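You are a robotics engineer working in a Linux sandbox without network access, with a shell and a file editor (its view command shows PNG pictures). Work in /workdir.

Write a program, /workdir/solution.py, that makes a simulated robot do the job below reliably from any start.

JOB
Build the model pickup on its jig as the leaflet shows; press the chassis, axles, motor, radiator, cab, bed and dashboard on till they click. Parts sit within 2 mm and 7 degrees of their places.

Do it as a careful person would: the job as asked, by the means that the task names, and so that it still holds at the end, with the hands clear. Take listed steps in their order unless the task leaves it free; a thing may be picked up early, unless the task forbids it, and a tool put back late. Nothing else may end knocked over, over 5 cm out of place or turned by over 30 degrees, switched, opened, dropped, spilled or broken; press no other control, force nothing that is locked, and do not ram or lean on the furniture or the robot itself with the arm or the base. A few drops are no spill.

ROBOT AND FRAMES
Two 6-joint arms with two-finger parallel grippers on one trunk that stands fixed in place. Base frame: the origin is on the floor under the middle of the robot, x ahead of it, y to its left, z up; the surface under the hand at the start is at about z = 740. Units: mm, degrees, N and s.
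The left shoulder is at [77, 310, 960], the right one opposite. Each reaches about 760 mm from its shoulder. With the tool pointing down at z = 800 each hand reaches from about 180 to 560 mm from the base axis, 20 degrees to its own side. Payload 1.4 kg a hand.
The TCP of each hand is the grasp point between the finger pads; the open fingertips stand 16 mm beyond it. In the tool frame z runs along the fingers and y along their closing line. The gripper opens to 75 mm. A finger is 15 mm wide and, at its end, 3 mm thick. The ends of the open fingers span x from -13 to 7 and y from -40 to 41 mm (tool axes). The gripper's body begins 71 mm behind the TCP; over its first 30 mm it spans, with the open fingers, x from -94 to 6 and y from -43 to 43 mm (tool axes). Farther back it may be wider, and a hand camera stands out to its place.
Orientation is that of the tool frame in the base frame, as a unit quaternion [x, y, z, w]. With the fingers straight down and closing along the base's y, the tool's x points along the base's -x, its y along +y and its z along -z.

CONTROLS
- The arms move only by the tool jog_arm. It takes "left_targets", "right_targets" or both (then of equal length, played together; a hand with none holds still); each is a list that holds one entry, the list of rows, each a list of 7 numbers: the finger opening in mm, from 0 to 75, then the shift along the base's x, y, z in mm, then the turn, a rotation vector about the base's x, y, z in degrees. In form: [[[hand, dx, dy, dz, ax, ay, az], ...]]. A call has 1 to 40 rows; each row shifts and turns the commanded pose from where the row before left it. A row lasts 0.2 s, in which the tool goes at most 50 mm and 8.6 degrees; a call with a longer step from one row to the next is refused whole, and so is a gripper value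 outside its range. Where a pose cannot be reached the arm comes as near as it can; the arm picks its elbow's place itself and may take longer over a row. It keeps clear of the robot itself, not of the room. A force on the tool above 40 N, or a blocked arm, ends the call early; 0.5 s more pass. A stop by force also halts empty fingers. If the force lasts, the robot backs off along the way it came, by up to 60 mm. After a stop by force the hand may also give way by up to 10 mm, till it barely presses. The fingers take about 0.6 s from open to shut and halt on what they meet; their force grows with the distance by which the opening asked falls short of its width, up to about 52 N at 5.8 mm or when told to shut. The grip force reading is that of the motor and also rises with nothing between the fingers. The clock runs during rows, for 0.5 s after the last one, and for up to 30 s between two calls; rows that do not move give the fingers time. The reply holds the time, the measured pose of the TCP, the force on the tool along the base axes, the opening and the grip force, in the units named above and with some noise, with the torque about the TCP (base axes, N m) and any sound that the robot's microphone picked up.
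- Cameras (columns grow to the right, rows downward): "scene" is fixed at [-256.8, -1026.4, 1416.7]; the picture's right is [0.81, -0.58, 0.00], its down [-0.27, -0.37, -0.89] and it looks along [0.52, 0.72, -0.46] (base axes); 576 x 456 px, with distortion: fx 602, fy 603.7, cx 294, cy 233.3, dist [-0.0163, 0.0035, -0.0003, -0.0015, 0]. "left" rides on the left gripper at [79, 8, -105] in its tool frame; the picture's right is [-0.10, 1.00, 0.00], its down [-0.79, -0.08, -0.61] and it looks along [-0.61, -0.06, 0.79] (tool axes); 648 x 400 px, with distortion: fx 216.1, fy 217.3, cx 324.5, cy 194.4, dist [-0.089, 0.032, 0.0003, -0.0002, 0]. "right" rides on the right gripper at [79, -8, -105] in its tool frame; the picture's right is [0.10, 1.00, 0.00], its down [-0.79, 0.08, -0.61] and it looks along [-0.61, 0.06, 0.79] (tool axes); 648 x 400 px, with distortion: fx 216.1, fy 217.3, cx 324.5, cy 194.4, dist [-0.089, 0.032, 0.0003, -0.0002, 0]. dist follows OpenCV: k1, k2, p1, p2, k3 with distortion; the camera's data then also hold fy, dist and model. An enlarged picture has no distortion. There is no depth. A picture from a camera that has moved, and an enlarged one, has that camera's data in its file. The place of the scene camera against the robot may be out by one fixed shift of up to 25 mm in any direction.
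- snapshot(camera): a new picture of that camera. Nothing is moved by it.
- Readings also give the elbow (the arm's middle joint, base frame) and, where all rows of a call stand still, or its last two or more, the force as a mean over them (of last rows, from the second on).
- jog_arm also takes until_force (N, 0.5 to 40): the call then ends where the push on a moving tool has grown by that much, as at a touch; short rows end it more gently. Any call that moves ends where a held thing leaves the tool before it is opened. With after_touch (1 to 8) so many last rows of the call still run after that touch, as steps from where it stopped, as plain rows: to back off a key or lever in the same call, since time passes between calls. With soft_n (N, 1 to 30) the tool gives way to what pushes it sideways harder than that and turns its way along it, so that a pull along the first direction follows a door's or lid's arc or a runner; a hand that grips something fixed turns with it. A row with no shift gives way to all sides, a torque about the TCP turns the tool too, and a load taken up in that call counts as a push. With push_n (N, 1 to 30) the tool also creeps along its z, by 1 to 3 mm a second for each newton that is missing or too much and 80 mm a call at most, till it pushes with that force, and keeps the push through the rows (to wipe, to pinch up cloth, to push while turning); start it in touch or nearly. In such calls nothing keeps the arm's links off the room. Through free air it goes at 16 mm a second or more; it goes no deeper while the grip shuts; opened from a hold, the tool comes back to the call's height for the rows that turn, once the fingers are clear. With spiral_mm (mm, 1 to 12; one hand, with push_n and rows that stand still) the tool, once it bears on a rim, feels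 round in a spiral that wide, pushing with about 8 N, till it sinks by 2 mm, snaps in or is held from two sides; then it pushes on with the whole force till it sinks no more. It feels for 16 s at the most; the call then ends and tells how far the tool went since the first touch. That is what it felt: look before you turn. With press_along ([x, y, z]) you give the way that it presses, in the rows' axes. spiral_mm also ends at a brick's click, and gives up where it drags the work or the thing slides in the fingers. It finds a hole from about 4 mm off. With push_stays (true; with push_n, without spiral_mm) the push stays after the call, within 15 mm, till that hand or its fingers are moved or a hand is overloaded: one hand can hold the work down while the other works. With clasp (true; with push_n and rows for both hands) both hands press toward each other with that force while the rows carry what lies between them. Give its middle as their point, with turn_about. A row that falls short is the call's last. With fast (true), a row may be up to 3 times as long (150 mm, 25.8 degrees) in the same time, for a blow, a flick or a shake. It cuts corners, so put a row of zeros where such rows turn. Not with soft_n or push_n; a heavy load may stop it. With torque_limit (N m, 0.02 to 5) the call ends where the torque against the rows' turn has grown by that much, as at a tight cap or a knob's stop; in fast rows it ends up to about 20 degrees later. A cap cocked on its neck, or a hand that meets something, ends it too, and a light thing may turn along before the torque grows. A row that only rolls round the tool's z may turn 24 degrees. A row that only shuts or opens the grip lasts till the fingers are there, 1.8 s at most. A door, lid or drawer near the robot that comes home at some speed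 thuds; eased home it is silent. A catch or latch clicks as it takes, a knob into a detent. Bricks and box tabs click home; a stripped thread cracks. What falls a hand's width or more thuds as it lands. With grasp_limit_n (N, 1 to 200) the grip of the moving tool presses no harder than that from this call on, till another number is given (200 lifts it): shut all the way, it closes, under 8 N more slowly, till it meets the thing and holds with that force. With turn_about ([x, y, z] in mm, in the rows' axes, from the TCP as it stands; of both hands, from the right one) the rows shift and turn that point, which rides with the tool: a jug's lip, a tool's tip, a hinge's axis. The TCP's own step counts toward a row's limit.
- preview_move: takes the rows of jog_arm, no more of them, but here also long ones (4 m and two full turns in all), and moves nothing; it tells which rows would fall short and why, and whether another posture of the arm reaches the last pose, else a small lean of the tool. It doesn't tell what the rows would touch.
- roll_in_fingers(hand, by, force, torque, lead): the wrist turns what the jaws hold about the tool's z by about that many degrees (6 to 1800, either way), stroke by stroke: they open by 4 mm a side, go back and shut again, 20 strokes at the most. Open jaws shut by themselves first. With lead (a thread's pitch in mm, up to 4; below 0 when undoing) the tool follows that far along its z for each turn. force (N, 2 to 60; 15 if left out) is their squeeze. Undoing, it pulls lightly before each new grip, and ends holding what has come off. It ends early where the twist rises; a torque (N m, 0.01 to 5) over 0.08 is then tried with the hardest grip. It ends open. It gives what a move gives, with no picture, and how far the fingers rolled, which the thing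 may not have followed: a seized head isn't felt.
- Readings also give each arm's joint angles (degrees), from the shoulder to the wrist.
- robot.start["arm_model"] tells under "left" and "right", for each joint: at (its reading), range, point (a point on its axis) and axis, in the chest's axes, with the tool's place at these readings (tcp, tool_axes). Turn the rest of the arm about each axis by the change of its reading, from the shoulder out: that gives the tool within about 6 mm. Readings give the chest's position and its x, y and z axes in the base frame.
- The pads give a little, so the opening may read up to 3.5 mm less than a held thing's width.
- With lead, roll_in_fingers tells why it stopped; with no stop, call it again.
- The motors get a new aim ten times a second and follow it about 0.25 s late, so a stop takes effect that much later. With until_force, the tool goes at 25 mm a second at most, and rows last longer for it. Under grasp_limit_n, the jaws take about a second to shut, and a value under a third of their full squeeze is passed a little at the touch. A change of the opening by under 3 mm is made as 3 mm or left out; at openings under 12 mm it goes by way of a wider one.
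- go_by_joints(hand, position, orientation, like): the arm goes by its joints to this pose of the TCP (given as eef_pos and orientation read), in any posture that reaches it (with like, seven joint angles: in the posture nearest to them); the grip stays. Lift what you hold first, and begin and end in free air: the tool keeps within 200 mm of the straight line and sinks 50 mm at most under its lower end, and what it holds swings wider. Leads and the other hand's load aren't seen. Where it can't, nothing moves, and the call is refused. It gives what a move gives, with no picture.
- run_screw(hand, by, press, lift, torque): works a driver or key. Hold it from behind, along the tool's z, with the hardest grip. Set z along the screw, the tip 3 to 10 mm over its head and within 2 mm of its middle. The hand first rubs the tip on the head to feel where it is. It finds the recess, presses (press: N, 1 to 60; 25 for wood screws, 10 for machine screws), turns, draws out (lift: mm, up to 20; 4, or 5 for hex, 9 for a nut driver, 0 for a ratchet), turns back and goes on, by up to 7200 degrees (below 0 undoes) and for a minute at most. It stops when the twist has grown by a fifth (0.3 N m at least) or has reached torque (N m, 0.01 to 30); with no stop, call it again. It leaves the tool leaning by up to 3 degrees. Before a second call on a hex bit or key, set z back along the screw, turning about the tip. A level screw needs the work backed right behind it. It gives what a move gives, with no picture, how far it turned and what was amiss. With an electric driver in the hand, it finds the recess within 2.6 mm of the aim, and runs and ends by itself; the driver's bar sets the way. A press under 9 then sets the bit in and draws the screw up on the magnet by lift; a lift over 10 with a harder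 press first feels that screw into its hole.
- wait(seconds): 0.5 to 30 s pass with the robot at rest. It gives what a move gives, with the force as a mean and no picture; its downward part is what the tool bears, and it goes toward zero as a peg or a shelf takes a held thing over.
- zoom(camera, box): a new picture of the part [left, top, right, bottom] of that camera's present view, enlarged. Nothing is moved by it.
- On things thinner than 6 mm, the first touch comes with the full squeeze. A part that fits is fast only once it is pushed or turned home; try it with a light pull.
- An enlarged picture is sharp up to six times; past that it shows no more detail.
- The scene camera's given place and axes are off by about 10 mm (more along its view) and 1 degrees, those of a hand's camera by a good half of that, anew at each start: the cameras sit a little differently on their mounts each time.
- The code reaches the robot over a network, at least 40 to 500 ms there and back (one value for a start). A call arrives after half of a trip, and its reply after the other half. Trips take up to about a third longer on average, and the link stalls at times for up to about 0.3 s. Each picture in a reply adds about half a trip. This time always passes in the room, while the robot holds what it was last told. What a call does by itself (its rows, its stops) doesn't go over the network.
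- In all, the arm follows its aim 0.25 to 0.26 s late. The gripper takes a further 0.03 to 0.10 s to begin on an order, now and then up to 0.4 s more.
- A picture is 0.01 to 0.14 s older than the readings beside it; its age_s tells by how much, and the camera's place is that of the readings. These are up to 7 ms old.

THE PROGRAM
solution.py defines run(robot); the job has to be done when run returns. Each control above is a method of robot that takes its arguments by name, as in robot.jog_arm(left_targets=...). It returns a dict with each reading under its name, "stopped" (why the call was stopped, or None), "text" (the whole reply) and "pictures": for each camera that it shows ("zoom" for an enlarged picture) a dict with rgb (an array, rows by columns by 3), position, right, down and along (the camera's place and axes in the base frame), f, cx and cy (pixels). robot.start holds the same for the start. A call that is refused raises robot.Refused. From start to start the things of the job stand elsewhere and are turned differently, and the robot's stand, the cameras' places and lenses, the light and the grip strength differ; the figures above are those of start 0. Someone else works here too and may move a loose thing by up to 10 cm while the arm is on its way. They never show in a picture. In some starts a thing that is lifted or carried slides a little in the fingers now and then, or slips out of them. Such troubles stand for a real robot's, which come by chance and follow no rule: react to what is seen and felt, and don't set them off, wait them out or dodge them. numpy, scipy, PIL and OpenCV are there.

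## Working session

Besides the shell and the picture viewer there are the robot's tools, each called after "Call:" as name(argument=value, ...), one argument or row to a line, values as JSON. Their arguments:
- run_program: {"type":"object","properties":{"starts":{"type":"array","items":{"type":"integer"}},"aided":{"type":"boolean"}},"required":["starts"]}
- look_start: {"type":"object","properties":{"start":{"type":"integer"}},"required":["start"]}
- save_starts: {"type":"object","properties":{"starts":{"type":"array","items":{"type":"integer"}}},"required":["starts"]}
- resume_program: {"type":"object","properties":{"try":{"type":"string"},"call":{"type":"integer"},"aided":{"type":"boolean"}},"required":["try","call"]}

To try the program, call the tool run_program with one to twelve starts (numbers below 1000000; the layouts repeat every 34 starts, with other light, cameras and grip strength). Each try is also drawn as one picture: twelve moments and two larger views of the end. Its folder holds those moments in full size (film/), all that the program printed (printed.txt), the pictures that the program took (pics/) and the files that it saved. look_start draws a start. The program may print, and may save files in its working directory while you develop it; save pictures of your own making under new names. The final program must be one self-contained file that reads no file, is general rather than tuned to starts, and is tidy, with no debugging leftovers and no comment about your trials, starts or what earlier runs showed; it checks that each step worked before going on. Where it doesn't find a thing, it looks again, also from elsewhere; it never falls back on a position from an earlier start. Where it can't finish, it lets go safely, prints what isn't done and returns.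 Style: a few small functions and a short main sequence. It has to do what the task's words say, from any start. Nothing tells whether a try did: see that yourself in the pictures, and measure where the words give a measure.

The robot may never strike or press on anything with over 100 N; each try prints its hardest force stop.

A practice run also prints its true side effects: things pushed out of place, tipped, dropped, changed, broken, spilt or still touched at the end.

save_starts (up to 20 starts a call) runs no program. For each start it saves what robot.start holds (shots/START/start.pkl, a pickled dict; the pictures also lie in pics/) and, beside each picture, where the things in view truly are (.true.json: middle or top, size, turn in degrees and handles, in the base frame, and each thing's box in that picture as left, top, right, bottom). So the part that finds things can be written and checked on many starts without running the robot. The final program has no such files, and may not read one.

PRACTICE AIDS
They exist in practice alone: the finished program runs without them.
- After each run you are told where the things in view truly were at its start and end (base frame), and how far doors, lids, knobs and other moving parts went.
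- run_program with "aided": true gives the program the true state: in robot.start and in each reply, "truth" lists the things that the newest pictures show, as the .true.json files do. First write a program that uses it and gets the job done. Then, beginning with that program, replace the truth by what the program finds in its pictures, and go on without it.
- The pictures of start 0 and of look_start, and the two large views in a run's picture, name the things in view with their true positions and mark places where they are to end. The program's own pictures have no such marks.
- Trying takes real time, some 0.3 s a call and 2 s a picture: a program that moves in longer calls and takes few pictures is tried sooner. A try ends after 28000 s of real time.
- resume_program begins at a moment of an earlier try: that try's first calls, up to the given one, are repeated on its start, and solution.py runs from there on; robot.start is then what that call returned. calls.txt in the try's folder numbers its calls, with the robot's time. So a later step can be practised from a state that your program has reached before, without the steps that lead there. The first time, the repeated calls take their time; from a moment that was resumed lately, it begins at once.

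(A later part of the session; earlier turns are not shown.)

```bash
cd /workdir && cat src/11_planning.py
```

```text
# ---------------------------------------------------------------- planning grips

STAND_OFF, LIFT, REGRIP_COST = 35, 31, 12


def pad_area(shape, tool, width):
    """The smaller of the two areas in which the pads bear on a shape."""
    x, y, z = apply(inv(tool), shape.skin[:, :3]).T
    under = (z < 16) & (z > -13) & (x < 6) & (x > -7 + 0.86 * (z - 16))
    return min(shape.skin[under & (abs(side * y - width / 2) < 0.8), 6].sum() for side in (1, -1))


@lru_cache(None)
def grips_of(kind):
    """All ways to hold a kind of part: the tool's poses in its frame, the widths and the costs."""
    found = []
    for axis, width, cost, *places in kind.grips:
        frame, hand = pose(rotation=Rotation.align_vectors([axis], [Y])[0].as_matrix()), hand_shape(round(width + 2))
        for place, angle, flip in itertools.product(places, range(0, 360, 10), TWO_WAYS):
            for depth in (17.5, 15, 12.5, 8, 3):
                tool = pose(place) @ frame @ spin(1, angle) @ flip @ pose((1, 0, -depth))
                if room_in(hand, tool, kind.shape.cloud, 1) < 0.3:
                    break
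                area = pad_area(kind.shape, tool, width)
                found += [(tool, width, cost + 100 / area)] if area >= 20 else []
    return tuple(map(np.array, zip(*found)))


def lean_of(tools):
    return np.degrees(np.arccos(-tools[..., 2, 2].clip(-1, 1)))


def lean_cost(tools):
    return (lean_of(tools) / 35) ** 2 + (lean_of(tools) / 42) ** 6


@lru_cache(None)
def releases_of(kind):
    """The steady rests of a kind of part; for each of them and each grip, the tool's pose in which to let it go,
    and the cost. A hand that would lean far lets it go tipped or just above the mat, so that it falls into its rest."""
    rests, steadiness = map(np.array, zip(*[rest for k, rest in enumerate(kind.rests) if k == 0 or rest[1] > 13]))
    grips, steadiness = grips_of(kind)[0], steadiness[:, None].clip(10)
    tools, tilt = rests[:, None] @ grips, np.linspace(0, np.minimum(0.65 * steadiness, 28), 4)
    tools = pose(rotation=turn(tilt[..., None] * unit(np.cross(Z, tools[..., :3, 2])))) @ tools
    part, hand = (apply(frames, shape.outline)[..., 2].min(-1) for frames, shape in ((tools @ inv(grips), kind.shape), (tools, hand_shape(40))))
    fall = np.maximum(part - hand + 1.5, 0)
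    costs = np.where(fall < 7, (60 * fall + 4 * tilt) / steadiness + 20 * tools[..., 2, 1] ** 2, np.inf)
    best = (costs + lean_cost(tools)).argmin(0), *np.indices(costs.shape[1:])
    return rests, moved(tools, (fall - part)[..., None] * Z)[best], costs[best]


def poses_around(tools, way):
    """The tool's poses at a part, drawn back empty, and lifted with it."""
    return tools, tools @ pose(-STAND_OFF * Z), moved(tools, LIFT * way)


def stand_between(points, eye, spot):
    """Whether any of the points block the line of sight to a spot, well before it."""
    along = (points - eye) @ unit(spot - eye)
    return ((((points - eye) ** 2).sum(1) - along ** 2 < 9) & (along > 0) & (along < norm(spot - eye) - 25)).any()


class Stage:
    """For some poses of a part and all its grips: the tool's poses, and what they cost each arm."""

    def __init__(self, bench, kind, points, tools, costs=0, way=Z, care=1):
        self.arms, self.shape, self.points, self.tools, self.way, self.care = bench.arms, kind.shape, points, tools, way, care
        self.grips, self.widths, _ = grips_of(kind)
        self.wheels = np.vstack([points[:0], *(apply(wheel.pose, WHEEL.shape.cloud) for wheel in bench.truck if wheel.kind is WHEEL)])
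        self.costs, self.openings = np.full((len(tools), len(self.arms), len(self.grips)), np.inf), {}
        costs = costs + care * lean_cost(tools)
        where, which = np.nonzero((lean_of(tools) < 72) & np.isfinite(costs))
        clear = room_below(hand_shape(40).outline, tools[where, which]) > 1.2
        where, which = where[clear], which[clear]
        for k, arm in enumerate(self.arms):
            margin = np.min([arm.margin(near) for near in poses_around(tools[where, which], way)], 0)
            self.costs[where, k, which] = np.where(margin > 2, costs[where, which] + 5 * np.exp(-margin.clip(0) / 5), np.inf)

    def check(self, where, arm, which):
        """Adds the cost of a lack of room or sight, and finds the opening that leaves most; tells whether that was news.
        Room counts more beside the wheels, since a touch shifts them along their axles."""
        if (where, arm, which) in self.openings:
            return False
        tool, width, part = self.tools[where, which], self.widths[which], inv(self.grips[which])
        at, back, lifted = poses_around(tool, self.way)
        points = self.points[((self.points - apply(tool, (0, 0, -60))) ** 2).sum(1) < 170 ** 2]

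        def room_on(hand, frame):
            """The hand's room between the part and a pose beside it. The distance from the trunk is less sure."""
            frames = np.array([at, (at + frame) / 2, frame])
            return min(*(room_in(hand, frame, points, 6) for frame in frames), room_at_trunk(self.arms[arm], frames, hand).min() / 3)

        room = min(room_on(hand_shape(round(width)), lifted), room_in(self.shape, lifted @ part, points, 6))
        blind = stand_between(points, apply(lifted, self.arms[arm].calibration.mount[:3, 3]), apply(lifted @ part, self.shape.middle))
        opened, points = (-np.inf, 0), np.r_[points, apply(tool @ part, self.shape.cloud)]
        for opening in sorted({min(OPEN, round(width + 2 * slack)) for slack in (7, 4, 2.5, 1.5)}, reverse=True):
            if room > 0.5 and opened[0] < min(room, (opening - width) / 2):
                opened = max(opened, (min(room, room_on(hand_shape(opening), back)), opening))
        room = min(opened[0], room_below(hand_shape(max(opened[1], round(width))).outline, tool) + 1.5)
        at_wheels = room_in(hand_shape(max(opened[1], round(width))), tool, self.wheels, 8)
        self.costs[where, arm, which] += 8 * np.exp(-room / 1.5) + 16 * np.exp(-at_wheels / 2) + 4 * self.care * blind if room > 0.5 else np.inf
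        self.openings[where, arm, which] = opened[1]
        return True

    def check_all(self):
        for entry in np.argwhere(np.isfinite(self.costs)):
            self.check(*entry)


@dataclass
class Move:
    """A part is taken in one pose and left in another; the openings are those of the fingers there."""
    part: Thing
    arm: Arm
    grip: np.ndarray
    width: float
    source: np.ndarray
    target: np.ndarray
    openings: tuple
    way: np.ndarray
    last: bool


def cheapest_route(grip_costs, start, goal, leave=None, take=None):
    """The cost of the cheapest route, and its stops as (stage, pose, arm, grip)."""
    arrival = goal.costs.min(0) + grip_costs
    values, stations = [arrival], []
    for _ in range(3 if leave else 0):
        stations.append((take.costs + values[-1]).min((1, 2)) + REGRIP_COST)
        values.append(np.minimum(arrival, (leave.costs + stations[-1][:, None, None]).min(0) + grip_costs))
    totals = start.costs + values.pop()
    where, *how = np.unravel_index(totals.argmin(), totals.shape)
    route = [(start, where, *how)]
    while stations:
        onward, after = leave.costs[:, how[0], how[1]] + stations.pop(), values.pop()
        if onward.min() >= goal.costs[:, how[0], how[1]].min():
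            break
        where = onward.argmin()
        route.append((leave, where, *how))
        how = np.unravel_index((take.costs[where] + after).argmin(), after.shape)
        route.append((take, where, *how))
    return totals.min(), route + [(goal, goal.costs[:, how[0], how[1]].argmin(), *how)]


def checked_route(grip_costs, *stages):
    while True:
        cost, route = cheapest_route(grip_costs, *stages)
        if cost == np.inf or not any([stage.check(*entry) for stage, *entry in route]):
            return cost, route


def free_spots(bench, part, count=7):
    """Roomy spots on the mat within easy reach, away from the truck and from where a move has failed."""
    spots = np.array([(x, y, 0.0) for x in range(30, 331, 15) for y in range(-330, 331, 15)])
    room = np.minimum(cKDTree(bench.points(part)[:, :2]).query(spots[:, :2])[0], room_from(bench.model, spots) - 12) - part.kind.shape.radius
    ahead = apply(inv(bench.arms[0].calibration.base), spots)[:, 0]
    worth = np.minimum(room, 60) - 0.1 * abs(ahead - 370) - 100 * (room < 12)
    for move in bench.failed_moves:
        worth -= 100 * (not move.last) * (norm(spots - move.target[:3, 3], axis=1) < 60)
    found = []
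    while len(found) < 3 or len(found) < count and worth.max() > -70:
        found.append(spots[worth.argmax()])
        worth[norm(spots - found[-1], axis=1) < 100] = -np.inf
    return np.array(found)


def on_the_mat(bench, part, points):
    """The stages in which a part is left at free spots of the mat, and taken up there again."""
    kind, places = part.kind, spin(2, np.arange(0, 360, 30), free_spots(bench, part)[:, None]).reshape(-1, 1, 1, 4, 4)
    rests, tools, costs = releases_of(kind)
    leave, take = ((places @ some).reshape(-1, *tools.shape[1:]) for some in (tools, rests[:, None] @ grips_of(kind)[0]))
    others = np.vstack([points, *(apply(thing.pose, thing.kind.shape.cloud) for thing in bench.model)])
    taken = cKDTree(others[:, :2]).query(apply((places[:, 0] @ rests).reshape(-1, 4, 4), kind.shape.cloud[::9])[..., :2], distance_upper_bound=8)[0]
    costs = np.where(np.isfinite(taken).any(1)[:, None], np.inf, np.tile(costs, (len(places), 1)))
    return Stage(bench, kind, points, leave, costs), Stage(bench, kind, points, take)


def grip_costs_now(bench, kind):
    """What each grip costs each arm; those like one that failed cost more."""
    grips, _, costs = grips_of(kind)
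    costs = np.tile(costs, (len(bench.arms), 1))
    for move in bench.failed_moves:
        if move.part.kind is kind:
            apart = np.min([norm(step_to(alike @ move.grip, grips), axis=1) for alike in kind.turns], 0) / 25
            costs += np.outer([6 if arm is move.arm else 2 for arm in bench.arms], np.exp(-apart ** 2))
    return costs


def way_up(bench, part):
    """The way in which a loose part is lifted: straight up, unless it hangs on an axle or lies under something."""
    shape, points, base = part.kind.shape, bench.points(part), bench.arms[0].calibration.base

    def room(way):
        frames = moved(part.pose, np.r_[[LIFT / 2 * way], LIFT * way + np.outer((0, 15, 30, 50), Z)])
        return min(*(room_in(shape, frame, points, 5) for frame in frames), *room_at_shelf(shape, inv(base) @ frames[1:])) + 4 * way[2]

    ways = [slot.way for slot in bench.slots if slot.kind is part.kind and norm(part.pose[:3, 3] - slot.place[:3, 3]) < 18]
    return ways[0] if ways else max([Z, *(spin(2, range(0, 360, 30))[:, None] @ spin(1, (40, 72)))[..., :3, 2].reshape(-1, 3)], key=room)


def first_move(bench, part, route, last):
    (start, first, arm, which), (stage, second, _, _) = route[:2]
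    grip = start.grips[which]
    return Move(part, bench.arms[arm], grip, start.widths[which], start.tools[first, which] @ inv(grip), stage.tools[second, which] @ inv(grip),
                (start.openings[first, arm, which], stage.openings[second, arm, which]), start.way, last)


def plan(bench, part, slot, without=()):
    """The first move on the cheapest route of a part to a slot, by way of the mat if need be; or None."""
    kind, points = part.kind, bench.points(part, *without)
    grips, grip_costs = kind.turns[:, None] @ grips_of(kind)[0], grip_costs_now(bench, kind)
    start = Stage(bench, kind, points, part.pose @ grips, way=way_up(bench, part))
    goal = Stage(bench, kind, points, slot.place @ grips, way=slot.way, care=2 + slot.clicks)
    cost, route = checked_route(grip_costs, start, goal)
    if cost > REGRIP_COST + 5:
        start.check_all(), goal.check_all()
        cost, route = checked_route(grip_costs, start, goal, *on_the_mat(bench, part, points))
    return first_move(bench, part, route, len(route) == 2) if cost < np.inf else None


def cost_to_take(bench, part, others):
    """What the cheapest grip on a part costs where it lies, with some more things on the bench."""
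    kind, points = part.kind, np.vstack([bench.points(part), *(apply(thing.pose, thing.kind.shape.cloud) for thing in others)])
    stage = Stage(bench, kind, points, part.pose @ kind.turns[:, None] @ grips_of(kind)[0], care=0.5)
    return checked_route(grip_costs_now(bench, kind), stage, stage)[0]


def plan_aside(bench, part):
    """A move of a part to a free spot of the mat, or None."""
    kind, points = part.kind, bench.points(part)
    start = Stage(bench, kind, points, part.pose @ kind.turns[:, None] @ grips_of(kind)[0], way=way_up(bench, part))
    start.check_all()
    cost, route = checked_route(grip_costs_now(bench, kind), start, on_the_mat(bench, part, points)[0])
    return first_move(bench, part, route, False) if cost < np.inf else None


def plan_push_in(bench, slot):
    """A move that takes hold of the wheel in a slot, by the outer part of its tread, and leaves it there."""
    wheel, outward = slot.part, 4 * slot.way
    stage = Stage(bench, WHEEL, bench.points(wheel), moved(wheel.pose, outward) @ ROUND[:, None] @ grips_of(WHEEL)[0], way=slot.way)
    cost, route = checked_route(grip_costs_now(bench, WHEEL), stage, stage)
    if cost == np.inf:
        raise Mishap("the fingers find no way to take it")
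    move = first_move(bench, wheel, route, True)
    source = moved(move.source, -outward)
    return replace(move, source=source, grip=inv(source) @ move.source @ move.grip)


def plan_put_back(bench, move):
    """The tool's pose in which to leave a part after a move has failed: held as it was found, at a roomy spot on the mat."""
    arm, hand, points = move.arm, hand_shape(move.openings[0]), bench.points(move.part)
    lying = moved(move.source, -np.r_[move.source[:2, 3], apply(move.source, move.part.kind.shape.outline)[:, 2].min()])
    spots = np.r_[free_spots(bench, move.part), [move.source[:3, 3] * (1, 1, 0)]]
    frames = (spin(2, np.arange(0, 360, 30), spots[:, None]) @ lying).reshape(-1, 4, 4)

    def room(frame):
        tools = np.array(poses_around(frame @ move.grip, Z))
        return min(room_in(move.part.kind.shape, frame, points, 15), *room_at_trunk(arm, tools, hand), *arm.margin(tools),
                   *(room_in(hand, tool, points, 15) for tool in tools[:2]))

    return max(frames, key=room) @ move.grip


def plan_press(bench, slot):
    """An arm, and the pose in which the lowest edge of its shut fingertips touches the part in a slot.
    Each further press prefers another yaw."""
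    yaw, lean = np.array(list(itertools.product(range(-165, 181, 15), range(-30, 41, 10)))).T
    tools, hand, points = tool_down((0, 0, 0), yaw, lean), hand_shape(0), bench.points()
    tips = apply(tools, hand.corners[hand.corners[:, 2] > 15])
    lowest = tips[..., 2:] < tips[..., 2:].min(1, keepdims=True) + 0.1
    tools = moved(tools, apply(slot.place, slot.spot) - tips.mean(1, where=lowest))
    margins = np.array([np.minimum(arm.margin(tools), arm.margin(moved(tools, 25 * slot.way))) for arm in bench.arms])
    costs = np.where(margins > 2, 5 * np.exp(-margins.clip(0) / 5) + (lean / 12) ** 2 + np.sin(np.radians(yaw - 60 * slot.presses + 60)) ** 2, np.inf)
    for k in np.flatnonzero(np.isfinite(costs).any(0)):
        room = min(room_in(hand, moved(tools[k], height * slot.way), points, 5) for height in (5, 15, 25))
        costs[:, k] += 8 * np.exp(-room / 1.5) if room > 1 else np.inf
    if costs.min() == np.inf:
        raise Mishap("no finger gets at it")
    arm, k = np.unravel_index(costs.argmin(), costs.shape)
    return bench.arms[arm], tools[k]


def strokes_for(bench, part, points):
    """The strokes by which a part can slide on the mat, those first that take it farthest from the trunk and from other things."""
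    shape, strokes = part.kind.shape, 50 * spin(2, range(0, 360, 20))[:, :3, 0]
    rooms = np.array([[room_in(shape, frame, points, 30) for frame in moved(part.pose, np.outer(range(6), stroke) / 4)] for stroke in strokes])
    ahead, now = (apply(inv(bench.arms[0].calibration.base), part.middle + way)[..., 0].clip(0, 270) for way in (strokes, 0))
    free = (rooms.min(1) > min(rooms[0, 0], 3) - 0.5) & (ahead >= now) & on_mat(part.middle + strokes, -15)
    free &= room_below(shape.outline, moved(part.pose, strokes)) > -2
    return strokes[free][np.argsort(-(ahead + rooms[:, -1] / 2)[free])]


def plan_nudge(bench, part):
    """An arm, the pose of its shut fingertips behind a part, and the stroke that pushes the part into the open."""
    hand, points, cloud = hand_shape(0), bench.points(part), apply(part.pose, part.kind.shape.cloud)
    tools = tool_down((0, 0, 0), *np.array(list(itertools.product(range(-165, 181, 15), range(0, 41, 10), (-40, -20, 0, 20, 40)))).T)
    tools = moved(tools, part.middle * (1, 1, 0) - apply(tools, [(0, 0, 16)])[:, 0])
    tools = moved(tools, np.outer(3 + part.heights[0] - apply(tools, hand.outline)[..., 2].min(1), Z))
    fingers = apply(tools, hand.edges[::2, :3])
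    for stroke in strokes_for(bench, part, points):
        way = unit(stroke)
        in_line = abs((cloud - part.middle) @ np.cross(Z, way)) < 15
        front = np.where(fingers[..., 2] < part.heights[1] + 2, fingers @ way, -np.inf).max(1)
        behind = moved(tools, np.outer((cloud[in_line] @ way).min() - 4 - front, way))
        stops = np.array([behind @ pose(-STAND_OFF * Z), behind @ pose(-STAND_OFF / 2 * Z), behind, moved(behind, stroke / 2), moved(behind, stroke)])
        margins = np.array([np.minimum(arm.margin(stops).min(0), room_at_trunk(arm, behind, hand)) for arm in bench.arms])
        costs = np.where(margins > 2, 8 * np.exp(-margins.clip(0) / 5) + lean_cost(behind), np.inf)
        for k, which in np.argwhere(costs < np.inf)[np.argsort(costs[costs < np.inf])]:
            if bench.room_on_way(bench.arms[k], bench.arms[k].joints(stops[:, which]), points, [(hand, pose())]) > 2 \
                    and min(room_in(hand, stop, cloud, 3) for stop in stops[:3, which]) > 2:
                return bench.arms[k], behind[which], stroke
    raise Mishap("the fingers find no way to take it")
```

```bash
cd /workdir && cat src/12_handling.py
```

```text
# ---------------------------------------------------------------- looking closely

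def close_up(arm, view, shape, frame):
    """An enlarged picture of a shape, from where the view was just taken."""
    return arm.enlarge(view, view.pixels(apply(frame, shape.outline + 8 * unit(shape.outline - shape.middle))))


def look_closely(bench, thing, count, known=()):
    """Wide and enlarged pictures of a thing from so many new sides. They are taken by the nearer arm and
    from near by, unless too little of the thing shows from there."""
    wide, close = [], []
    arms = sorted(bench.arms, key=lambda arm: norm(apply(arm.calibration.base, shoulder(arm.side)) - thing.middle))
    for least, arm, distance in itertools.product((0.35, 0), arms, (140, 200, 270)):
        tools = bench.vantages(arm, [thing.middle], distance + thing.kind.shape.radius) if len(wide) < count else ()
        for _ in range(count - len(wide) if len(tools) else 0):
            view = bench.go_and_look(arm, tools, thing.samples, [*known, *wide], bench.around(thing), least)
            if not view:
                break
            wide.append(view)
            close.append(close_up(arm, view, thing.kind.shape, thing.pose))
    return wide, close


def likeliest(bench, thing, guesses, views, count):
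    """The fits of a thing near the guesses, best first. Those that would float or lie inside of others come to nothing."""
    found, points = [examine(thing.kind, guess, views, bench.around(thing), count) for guess in guesses], bench.points(thing)
    for one in found:
        sunk = max((np.mean(other.kind.shape.depth(apply(inv(other.pose), one.inner[::5]), 1) < 0) for other in bench.beside(thing)), default=0)
        one.quality -= (sunk > 0.1 or drop_of(one, points) > 6) + 0.04 * askew(one.kind, one.pose)
    return sorted(found, key=lambda one: -one.evidence)


def inspect(bench, thing, count=2):
    """Makes sure how a thing lies, also if it has shifted or tumbled; tells whether it is there."""
    kind = thing.kind
    for _ in range(3):
        (wide, close), middle, reach = look_closely(bench, thing, count), thing.middle[:2].round(), 50 + round(kind.shape.radius)
        space = Space(wide + close, middle - reach, middle + reach)
        wanted = space.unexplained(bench.beside(thing)) & (norm(space.places - middle, axis=-1) < 40)
        guesses = [thing.pose] + [guess for _, guess in space.guesses(kind, wanted, 3)]
        guesses += [stepped(kind.shape, guess, np.r_[0, 0, 0, 180 * Z]) for guess in guesses if kind is not WHEEL]
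        found = likeliest(bench, thing, guesses, wide + close, count)
        if wide and kind.grips and (found[0].quality < GOOD or any(move.part.kind is kind for move in bench.failed_moves[-1:])):
            wide, close = (some + more for some, more in zip((wide, close), look_closely(bench, thing, 2, wide)))
            guesses = distinct(kind, [one.pose for one in found])[:4]
            guesses += tumbled_guesses(kind, wide, thing.middle, bench.beside(thing), guesses)
            found = likeliest(bench, thing, guesses, wide + close, 4)
        if found[0].quality < FAIR:
            return False
        shift, thing.pose, thing.quality = norm(found[0].middle - thing.middle), found[0].pose, found[0].quality
        if shift < 8:
            return True
    return False


def check_suspects(bench, kind):
    """While a part of a kind is missing, looks closely at the best suspects."""
    for suspect in [suspect for suspect in bench.suspects if suspect.kind is kind][:3]:
        if kind in bench.missing(PARTS):
            bench.suspects.remove(suspect)
            bench.add([suspect] if inspect(bench, suspect) else [])


def locate(bench, kind, near):
    """The thing of a kind, not yet built in, that lies nearest to a place. It has just been seen closely."""
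    surveyed = False
    for _ in range(4):
        check_suspects(bench, kind)
        things = [thing for thing in bench.all_of(kind) if not thing.built_in]
        if things:
            thing = min(things, key=lambda thing: norm(thing.middle - near))
            if inspect(bench, thing, 2 if thing.loose else 4):
                return thing
            bench.things.remove(thing)
            look_around(bench, thing.middle)
        elif not surveyed:
            take_stock(bench)
            surveyed = True
    raise Mishap(f"no {kind.name} is to be seen")


def in_axes(frame, *sigmas):
    """A doubt given along a frame's axes, in those of the world."""
    axes = np.kron(np.eye(2), frame[:3, :3])
    return axes @ doubt(*sigmas) @ axes.T


def fit_here(bench, arm, view, thing, spread):
    """Fits a thing to an enlargement of the view just taken; gives its pose and the share of its edges found."""
    close = close_up(arm, view, thing.kind.shape, thing.pose)
    return fit(thing.kind.shape, thing.pose, [close], spread, bench.around(thing))[::2]


def see_load(bench, arm, view, sigmas, slip):
    """Finds the load in the fingers, with doubts along the tool's axes. Its pose there is taken over if it
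    has changed by more than the slip, in mm or in two degrees."""
    load, shape = arm.load, arm.load.kind.shape
    load.pose = arm.tool @ arm.held
    views = [close_up(arm, view, shape, load.pose)]
    frame, _, support = fit(shape, load.pose, views, in_axes(arm.tool, *sigmas), bench.around(load))
    if support < 0.5:
        wider, _, wider_support = fit(shape, load.pose, views, in_axes(arm.tool, 4, 0.5, 4, 1, 10, 1), bench.around(load))
        frame, support = (wider, wider_support) if wider_support > support + 0.08 else (frame, support)
    if support < POOR:
        raise Mishap("it has shifted in the fingers")
    step = step_to(load.pose @ pose(shape.middle), frame @ pose(shape.middle))
    if max(norm(step[:3]), norm(step[3:]) / 2) > slip:
        arm.hold(load, inv(arm.tool) @ frame)


def fit_truck(bench, guess, views, reach):
    """Fits the jig with all that is on it, flat on the mat; gives its pose and the share of its edges found."""
    truck = bench.truck
    group = Group([(thing.kind.shape, inv(truck[0].pose) @ thing.pose) for thing in truck])
    return fit(group, guess, views, doubt(reach, reach, 0.05, 0.02, 0.02, reach / 2), bench.around(*truck))[::2]


def see_truck(bench, arm, view, slot):
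    """Makes sure that the jig still stands where it stood, or follows it if it has slid a little.
    The chassis hides too much of the bare jig for that."""
    if slot.kind is CHASSIS:
        return
    close = arm.enlarge(view, view.pixels(apply(slot.place, 60 * np.array([X, Y, -X, -Y]))))
    frame, support = fit_truck(bench, slot.jig.pose, [close], 2)
    if support < POOR:
        bench.truck_lost = True
        raise Mishap("the jig has moved")
    trust = 0 if np.isnan(support) else 1 if norm(step_to(slot.place, frame @ slot.on_jig)[:3]) > 1 else 0.5
    bench.move_truck(moved(slot.jig.pose, trust * step_to(slot.jig.pose, frame)))


def find_truck(bench):
    """Finds the jig anew, with the parts on it."""
    jig = bench.truck[0]
    low, high = jig.middle[:2].round() - 220, jig.middle[:2].round() + 220
    views = look_over(bench, low, high, 3, ())
    space = Space(views, low, high)
    guesses = [jig.pose] + [guess @ flip for _, guess in space.guesses(JIG, space.seen, 3) for flip in TWO_WAYS]
    fits = [fit_truck(bench, guess, best_views(views, Thing(JIG, guess).samples, 4), 4) for guess in guesses]
    frame, support = max(fits, key=lambda found: np.nan_to_num(found[1]))
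    if not support > FAIR:
        raise Mishap("the jig is not to be seen")
    bench.move_truck(frame)
    bench.move_truck(fit_truck(bench, jig.pose, look_closely(bench, jig, 4)[1], 1)[0])
    bench.truck_lost = False


# ---------------------------------------------------------------- handling parts

SLIDING = 1.5, 0.2, 1.5, 0.3, 3, 0.3


def let_go(arm, opening):
    """Opens the fingers and draws them back."""
    if arm.held_up:
        arm.straight(arm.tool)
    if arm.load:
        arm.release()
    arm.grip(opening)
    arm.straight(arm.tool @ pose(-STAND_OFF * Z), stride=10)


def grasp(bench, move):
    """Shuts the fingers on a part."""
    arm, part = move.arm, move.part
    part.pose = move.source
    arm.grip(move.openings[0])
    bench.travel(arm, part.pose @ move.grip @ pose(-STAND_OFF * Z))
    frame, support = fit_here(bench, arm, arm.look(), part, doubt(1, 1, 0.3, 0.5, 0.5, 1))
    if support < POOR or norm(frame[:3, 3] - part.pose[:3, 3]) > 3:
        raise Mishap("it is no longer where it was")
    part.pose, tool = frame, frame @ move.grip
    try:
        for short, across, along in ((STAND_OFF - 7, 2, 3), (6, 2, 3), (0, 1, 1.2)):
            if not arm.creep(tool @ pose(-short * Z), -tool[:3, 2], across, along):
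                raise Mishap("the fingers met something")
        arm.grip(0)
        if abs(arm.gap - move.width + 1) > 3:
            raise Mishap("the fingers did not close on it as they should")
        arm.hold(part, moved(pose(), step_to(pose(), inv(arm.tool) @ tool) * (1, 0, 1, 0, 1, 0)) @ inv(move.grip))
        see_load(bench, arm, arm.look(), (0.4, 0.8, 0.4, 0.7, 0.7, 1), 0)
    except Mishap:
        let_go(arm, move.openings[0])
        raise


def pick(bench, move):
    """Takes a part up."""
    grasp(bench, move)
    move.arm.straight(moved(move.arm.tool, LIFT * move.way))
    if move.arm.held_up:
        let_go(move.arm, move.openings[0])
        raise Mishap("it does not come free")


def set_down(bench, arm, tool, opening):
    """Leaves the load on the mat, with the tool in about a pose."""
    part = arm.load
    bench.travel(arm, moved(tool, LIFT * Z))
    try:
        see_load(bench, arm, arm.look(), SLIDING, 1.5)
    except Mishap:
        tool = moved(tool, 5 * Z)
    else:
        tool = moved(tool, -min(room_below(part.kind.shape.outline, tool @ arm.held), room_below(hand_shape(opening).outline, tool) - 1) * Z)
    arm.straight(moved(tool, 5 * Z), stride=8, rest=2)
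    if not arm.creep(tool, Z, 2, 1.2) and arm.tool[2, 3] > tool[2, 3] + 8:
        arm.straight(moved(arm.tool, LIFT * Z))
        raise Mishap("something is in the way of setting it down")
    arm.straight(moved(arm.tool, -2 * Z))
    let_go(arm, opening)
    part.pose = settled(part.kind, part.pose)


class Push:
    """A push against a slot's way, from the tool's present pose. It is to bring a point that rides with the tool to a goal."""

    def __init__(self, arm, slot, rider, goal):
        self.arm, self.slot, self.rider, self.goal = arm, slot, rider, goal
        self.lead, self.clicks, self.force, self.stopped = arm.lead, arm.clicks, 0, False
        self.end = moved(arm.tool, -self.height * slot.way)

    @property
    def off(self):
        return apply(self.arm.tool, self.rider) - self.goal

    @property
    def height(self):
        """How far there is to go; the readings tell less by what the links bend."""
        return self.off @ self.slot.way + FLEX * self.force

    def steer(self, shift):
        """Shifts the line along which it aims."""
        self.end = moved(self.end, shift - self.slot.way * (shift @ self.slot.way))

    def aim(self, height, force=0, stride=8, sway=0):
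        """Aims so that the tool, held up at a height, pushes with a force. It may sway round a circle meanwhile."""
        circle = self.slot.around(np.arange(9) * 60) * np.c_[[0.5, 1, 1, 1, 1, 1, 1, 0.5, 0]] if sway else np.zeros((1, 3))
        postures = self.arm.joints(moved(self.end, (height - FLEX * force) * self.slot.way + sway * circle)) + self.lead
        self.stopped = not self.arm.through([self.arm.pushing(q, -force * self.slot.way, self.goal) for q in postures], stride=stride)
        self.force = 0 if self.stopped else force
        self.slot.clicked |= self.slot.clicks and self.arm.clicks > self.clicks

    def seek(self, tips):
        """Rubs a part over the tips of its pegs, steering it toward them; tells whether it slid on."""
        force = self.slot.forces[0]
        self.aim(tips - 1.5, stride=2)
        self.aim(tips - 1.5, force, stride=4)
        for sway in (3, 4) if self.slot.from_above else (2.5, 3, 3.5, 4, 4.5):
            if tips - 2.7 < self.height < tips + 3:
                self.steer(-0.8 * self.off)
                self.aim(tips - 1.5, force, 6, sway)
        return self.height <= tips - 2.7

    def press(self, sway=0):
        """Pushes harder step by step, till the part clicks or has gone as far as it can."""
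        for force in self.slot.forces[1:]:
            if not self.slot.clicked and not self.stopped and norm(self.arm.force) < 35 and self.height > -3 - 0.06 * self.force:
                self.aim(min(self.height, 3), force, sway=sway)

    def ease(self, back):
        """Takes the push off, aiming so far back from where the part is."""
        self.aim(self.height + back, stride=15)

    def follow(self):
        """Shifts its line to that on which the part has come to run."""
        self.steer(apply(self.arm.tool, self.rider) - apply(self.end, self.rider))


def proud(slot, frame):
    """How far a part in a pose stands out of a slot; not a number if it is not on its pegs at all."""
    step = min(step_to(slot.place @ slot.kind.turns, frame), key=lambda step: norm(step[3:]))
    height, tilt = step[:3] @ slot.way, norm(np.cross(step[3:], slot.way) if slot.kind is WHEEL else step[3:])
    return height if height < slot.depth - 2 and norm(np.cross(step[:3], slot.way)) < 2.5 and tilt < 10 else np.nan


def seen_proud(bench, arm, view, slot, part, if_hidden):
    """The same for the part that should be in a slot, as seen in the view just taken."""
    part.pose = slot.place
    frame, support = fit_here(bench, arm, view, part, doubt(*(0.6 + 2 * abs(slot.way)), 1.5, 1.5, 1.5))
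    return if_hidden if np.isnan(support) else proud(slot, frame) if support > FAIR else np.nan


def push_home(bench, push):
    """Pushes the load down its pegs; tells whether it is heard or seen to be on them."""
    arm, slot = push.arm, push.slot
    for sway in (0, 3, 4):
        push.press(sway)
        felt = push.height
        push.ease(4 if slot.clicks else 1 if slot.from_above else -3)
        height = 0 if slot.clicked else seen_proud(bench, arm, arm.look(), slot, arm.load, 0) if felt < slot.depth - 2 else np.nan
        if slot.clicks or not height > 1:
            break
        push.follow()
    return np.isfinite(height)


def push_on(bench, arm, slot, target):
    """The same from just before its pegs."""
    push = Push(arm, slot, arm.held[:3, 3], target[:3, 3])
    if push.seek(slot.depth):
        return push_home(bench, push)
    push.ease(4 if slot.from_above else 1)
    return slot.clicked


def enter(bench, arm, slot, target):
    """Brings the load from before its slot onto the pegs, or else back again; tells whether it is on."""
    def tool_at(height):
        return moved(target, height * slot.way) @ inv(arm.held)

    arm.through([arm.exact_joints(tool_at(height)) for height in (LIFT + 3, LIFT - 5)], stride=4)
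    arm.creep(tool_at(LIFT - 8), slot.way, 1, 2)
    arm.look()
    if arm.creep(tool_at(slot.depth + 2), slot.way, 0.55, 2) and push_on(bench, arm, slot, target):
        return True
    arm.straight(tool_at(LIFT), stride=8)
    return False


def mount(bench, slot, move):
    """Puts the load into its slot."""
    arm, turned = move.arm, inv(slot.place) @ move.target
    bench.travel(arm, moved(move.target, LIFT * slot.way) @ inv(arm.held))
    for k, offset in enumerate(np.c_[[0, 0, 1, 1, 1.5, 1.5, 2, 2]] * slot.around(np.arange(8) * 140)):
        view = arm.look()
        see_load(bench, arm, view, SLIDING, 0 if k else 1.5)
        see_truck(bench, arm, view, slot)
        slid = step_to(pose(), arm.held @ move.grip)
        if norm(slid[:3]) > 5 or norm(slid[3:]) > 10:
            raise Mishap("it has slid in the fingers")
        if enter(bench, arm, slot, moved(slot.place @ turned, offset)):
            let_go(arm, move.openings[1])
            slot.part = move.part
            return
    bench.truck_lost = True
    raise Mishap("it does not go onto its pegs")


def press_home(bench, slot):
    """Presses the part in a slot with the shut fingertips."""
    arm, tool = plan_press(bench, slot)
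    if abs(arm.tool[2, 3] - tool[2, 3]) < 60:
        bench.travel(arm, moved(arm.tool, 30 * Z))
    arm.opening = 0
    bench.travel(arm, moved(tool, 25 * slot.way))
    arm.look()
    arm.straight(moved(tool, 12 * slot.way), stride=8)
    arm.creep(moved(tool, 7 * slot.way), slot.way, 1.5, 2)
    spot = apply(slot.place, slot.spot)
    push = Push(arm, slot, apply(inv(tool), spot), spot)
    push.aim(-1, stride=3)
    push.press()
    push.ease(4)
    arm.straight(moved(tool, 25 * slot.way), stride=10)


def push_in(bench, slot):
    """Takes hold of a wheel that stands proud, and pushes it along its axle."""
    move = plan_push_in(bench, slot)
    grasp(bench, move)
    push_home(bench, Push(move.arm, slot, move.arm.held[:3, 3], slot.place[:3, 3]))
    let_go(move.arm, move.openings[0])


def height_in(bench, slot):
    """How far the part in a slot stands proud. If it is out of the slot, it counts as loose again."""
    part = slot.part
    part.pose = slot.place
    arm = min(bench.arms, key=lambda arm: norm(arm.tool[:3, 3] - part.middle))
    if norm(arm.tool[:3, 3] - part.middle) < 120:
        view = arm.look()
        see_truck(bench, arm, view, slot)
        height = seen_proud(bench, arm, view, slot, part, np.nan)
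        if abs(height) < 1.3:
            return height
    if not inspect(bench, part, 3) or np.isnan(proud(slot, part.pose)):
        slot.part, part.built_in = None, False
        raise Mishap("it is not in its place")
    return proud(slot, part.pose)


# ---------------------------------------------------------------- the job

def put_back(bench, move):
    """Leaves the load of a failed move on the mat; if there is no way there, on whatever lies below it."""
    arm = move.arm
    try:
        set_down(bench, arm, plan_put_back(bench, move), move.openings[0])
    except Mishap:
        if arm.load:
            arm.load.pose = arm.tool @ arm.held
            arm.straight(moved(arm.tool, -drop_of(arm.load, bench.points(arm.load)) * Z), stride=5)
            let_go(arm, move.openings[0])


def carry(bench, move, slot=None):
    """Makes a move, into the slot if one is given. If it fails, the part is put back, or expected below where it was lost."""
    try:
        pick(bench, move)
        if slot:
            mount(bench, slot, move)
        else:
            set_down(bench, move.arm, move.target @ move.grip, move.openings[1])
            ups = (settled(move.part.kind, move.target) @ move.part.kind.turns)[:, 2, :3]
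            if not inspect(bench, move.part) or (ups @ move.part.pose[2, :3]).max() < 0.9:
                raise Mishap("it has not stayed as it was set down")
    except Mishap:
        bench.failed_moves.append(move)
        if move.arm.load:
            put_back(bench, move)
        move.part.pose = moved(move.part.pose, -drop_of(move.part, bench.points(move.part)) * Z)
        raise


def set_aside(bench, part):
    """Moves a loose part to a free spot; tells whether there was a way to."""
    move = inspect(bench, part) and plan_aside(bench, part)
    if move:
        carry(bench, move)
    return bool(move)


def nudge(bench, part):
    """Slides a part that cannot be gripped where it lies, with the shut fingertips."""
    arm, tool, stroke = plan_nudge(bench, part)
    arm.grip(0)
    bench.travel(arm, tool @ pose(-STAND_OFF * Z))
    arm.look()
    arm.straight(tool @ pose(-8 * Z), stride=8)
    if arm.creep(tool, -tool[:3, 2], 2, 1.5):
        arm.straight(moved(tool, stroke), stride=4)
        part.pose = moved(part.pose, 0.8 * stroke)
        arm.straight(moved(tool, 0.8 * stroke), stride=5)
    let_go(arm, 0)


def clear_site(bench):
    """Sets aside the parts that the truck would shut in before it is their turn."""
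    for part in [thing for thing in bench.things if thing.loose]:
        earlier = bench.model[:[slot.kind for slot in bench.slots].index(part.kind)]
        room = room_from(earlier, apply(part.pose, part.kind.shape.outline)).min()
        if room < 18 or room < 60 and cost_to_take(bench, part, earlier) > cost_to_take(bench, part, []) + 2:
            attempt(set_aside, bench, part, [])


def make_room(bench, part, slot):
    """Sets aside a loose part that stands in the way of another, or of its slot; or else nudges that one into the open."""
    def distance(other):
        return min(room_from([other], thing.samples).min() for thing in (part, Thing(part.kind, slot.place)))

    near = sorted((other for other in bench.things if other.loose and other is not part and distance(other) < 130), key=distance)
    needed = next((near[:k + 1] for k in range(len(near)) if plan(bench, part, slot, near[:k + 1])), [])
    if not any(set_aside(bench, other) for other in reversed(needed)):
        if plan_aside(bench, part):
            raise Mishap("the fingers find no way to put it in")
        nudge(bench, part)


def is_home(bench, slot):
    """Whether the part in a slot is home. One that should click counts as home without that only if it is seen
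    to be right down after three presses."""
    height = 0 if slot.clicked else height_in(bench, slot)
    home = slot.clicked or (height < 0.5 and slot.presses >= 3 if slot.clicks else height < min(1.3 + 0.3 * slot.presses, 2))
    slot.part.pose, slot.part.built_in, slot.seen_proud = moved(slot.place, (0 if home else height) * slot.way), home, not home
    return home


def advance(bench, slot):
    """Does the next thing that it takes to fill a slot; tells whether its part is home."""
    if bench.truck_lost:
        find_truck(bench)
    elif slot.part is None:
        part = locate(bench, slot.kind, slot.place[:3, 3])
        move = plan(bench, part, slot)
        if move:
            carry(bench, move, slot if move.last else None)
        else:
            make_room(bench, part, slot)
    elif not slot.seen_proud:
        return is_home(bench, slot)
    elif slot.presses < 4:
        slot.seen_proud, slot.presses = False, slot.presses + 1
        (press_home if slot.from_above else push_in)(bench, slot)
    else:
        slot.part, slot.seen_proud, slot.presses = None, False, 0
    return False


def attempt(step, bench, subject, mishaps):
    """Takes a step with a part or a slot; a mishap is told of and added to the list."""
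    try:
        return step(bench, subject)
    except Mishap as mishap:
        print(f"{subject.kind.name}: {mishap}")
        mishaps.append(str(mishap))


def fill(bench, slot):
    """Gets a part home in a slot, coping with what goes wrong unless it does so again and again; tells whether it is home."""
    mishaps = []
    return any(attempt(advance, bench, slot, mishaps) for _ in range(25) if max(map(mishaps.count, mishaps), default=0) < 4)


def review(bench):
    """Looks at all the parts again and mends what has come loose, till nothing has; gives the slots that are amiss."""
    for rounds_left in (3, 2, 1, 0):
        amiss = [slot for slot in bench.slots if not (slot.part and attempt(is_home, bench, slot, []))]
        if not amiss or not rounds_left or not all(fill(bench, slot) for slot in amiss):
            return amiss


def build(bench):
    """Builds the pickup; gives the slots that are not filled."""
    take_stock(bench, get_bearings(bench))
    jig = locate(bench, JIG, 0)
    jig.pose = settled(JIG, jig.pose)
    bench.slots = leaflet_steps(jig)
    clear_site(bench)
    for k, slot in enumerate(bench.slots):
        if not fill(bench, slot):
            return bench.slots[k:]
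    return review(bench)


def run(robot):
    bench = Bench([Arm(robot, "right"), Arm(robot, "left")])
    try:
        undone = ", ".join(slot.kind.name for slot in build(bench))
        print(f"Not built in: {undone}." if undone else "The pickup is built.")
        for arm in bench.arms:
            bench.park(arm)
    except (Mishap, robot.Refused) as mishap:
        print(f"The pickup is not built: {mishap}.")
```

```bash
cd /workdir && cat dev/pw.py; cat dev/nudge.py; ls runs/059_start28/*.pkl | tail -5; tail -20 runs/059_start28/log.txt
```

```text
"""offline: costs of the grips for the next slot. usage: pw.py run/sNNNN.pkl [x y z of part]"""
import sys,time;sys.path[:0]=['/workdir','/workdir/dev']
import lib,pk
from lib import *
np.set_printoptions(precision=1,suppress=True,linewidth=200)
def describe(T): return '%d/%d'%(round(np.degrees(np.arctan2(-T[1,0],-T[0,0]))),round(np.degrees(np.arccos(-T[2,2].clip(-1,1)))))
def state(f):
    b,slots,n,_=pk.load('/workdir/runs/'+f,vars(lib));b.slots=slots;b.suspects=getattr(b,'suspects',[])
    slot=next(s for s in slots if s.part is None);part=min((t for t in b.all_of(slot.kind) if not t.built_in),key=lambda t:norm(t.middle-slot.place[:3,3]));return b,slot,part
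def told(m): return 'NONE' if m is None else '%s w%.1f o%s %s>%s %s m%.0f,%.0f'%(m.arm.name,m.width,[round(o-m.width) for o in m.openings],describe(m.source@m.grip),describe(m.target@m.grip),'last' if m.last else 'regrip %s'%m.target[:2,3],m.arm.margin(m.source@m.grip),m.arm.margin(m.target@m.grip))
if __name__=='__main__':
    b,slot,part=state(sys.argv[1]);kind=part.kind;points=b.points(part);print(part.middle,slot.place[:3,3],b.arms[0].calibration.base[:3,3],[ (t.kind.name,t.middle) for t in b.things if t.kind in(LEAFLET,RACK)])
    grips=kind.turns[:,None]@grips_of(kind)[0]
    for name,S in(('start',Stage(b,kind,points,part.pose@grips)),('goal',Stage(b,kind,points,slot.place@grips,way=slot.way,care=2))):
        c0=S.costs.copy();S.check_all();print(name)
        for g in range(len(S.grips)):
            if S.grips[g][0,1]<0: continue
            print(' grip',g,S.grips[g][:3,2],S.grips[g][:3,3],'c%.1f'%grips_of(kind)[2][g],*['%s %s raw %.1f now %.1f |'%(b.arms[a].name,describe(S.tools[c0[:,a,g].argmin(),g]),c0[:,a,g].min(),S.costs[:,a,g].min()) for a in(0,1)]) if np.isfinite(c0[:,:,g]).any() and S.grips[g][2,2]>-2 else 0
import sys;sys.path.insert(0,'/workdir/dev')
from pw import *
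b,slot,part=state('046_start48/s1071.pkl')
def tell(part):
    t=time.time()
    try: a,T,s=plan_nudge(b,part);r='%s %s z%s tip %s stroke %s trunk %.0f'%(a.name,describe(T),T[:3,2],apply(inv(a.calibration.base)@T,(0,0,16)),s,room_at_trunk(a,T,hand_shape(0)))
    except Mishap: r='NONE'
    print(part.kind.name,apply(inv(b.arms[0].calibration.base),part.middle)[:2],r,'%.1fs'%(time.time()-t),flush=True)
tell(part);b.things=[t for t in b.things if not t.loose];b.clutter=b.clutter[:0]
for kind,yaw in ((AXLE,0),(AXLE,15),(RADIATOR,0),(RADIATOR,20),(CHASSIS,90),(DASHBOARD,80)):
    rest=kind.rests[0][0] if kind is not RADIATOR else min((r for r,_ in kind.rests),key=lambda r:r[2,0])
    for x,y in ((192,-60),(200,-300)):
        tell(Thing(kind,spin(2,yaw,(x-187,y,0))@rest))
runs/059_start28/s1354.pkl
runs/059_start28/s1371.pkl
runs/059_start28/s1387.pkl
runs/059_start28/s1403.pkl
runs/059_start28/stock001.pkl
    fit 147 see_truck q0.70 [-0.1  0.3  0.  -0.  -0.   0.3] at slot [-0.7  0.3] 
    fit 148 height_in q0.77 [-0.2  0.3  0.2 -0.1 -0.  -0.6] 
STEP 18 bumper call 1354 clock 1869 real 1256
  inspect 149 bumper True q0.67 [382.2 368.6   6.2] up0.95 ASKEW [-0.2 -0.3  1.3 -1.  -1.   0.4] 2 views 13s UNSURE
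  plan bumper NONE 12.5s
  aside bumper NONE
  MISHAP 1371 the fingers find no way to take it ['make_room', 'nudge', 'plan_nudge']
  inspect 150 bumper True q0.73 [382.9 368.2   5.8] up0.95 ASKEW [ 0.6 -0.4 -0.4 -0.1  0.3 -0.3] 2 views 10s 
  plan bumper NONE 12.8s
  aside bumper NONE
  MISHAP 1387 the fingers find no way to take it ['make_room', 'nudge', 'plan_nudge']
  inspect 151 bumper True q0.74 [382.7 368.1   5.7] up0.95 ASKEW [-0.1 -0.1 -0.  -0.2 -0.1  0. ] 2 views 10s 
  plan bumper NONE 10.6s
  aside bumper NONE
  MISHAP 1403 the fingers find no way to take it ['make_room', 'nudge', 'plan_nudge']
  inspect 152 bumper True q0.67 [384.4 369.1   1.4] up0.95 ASKEW [ 1.7  1.  -4.3  0.2 -0.4  0.2] 2 views 11s UNSURE
  plan bumper NONE 9.2s
  aside bumper NONE
  MISHAP 1419 the fingers find no way to take it ['make_room', 'nudge', 'plan_nudge']
END call 1420 clock 1988 real 1360 cpu 267 MB 832
```

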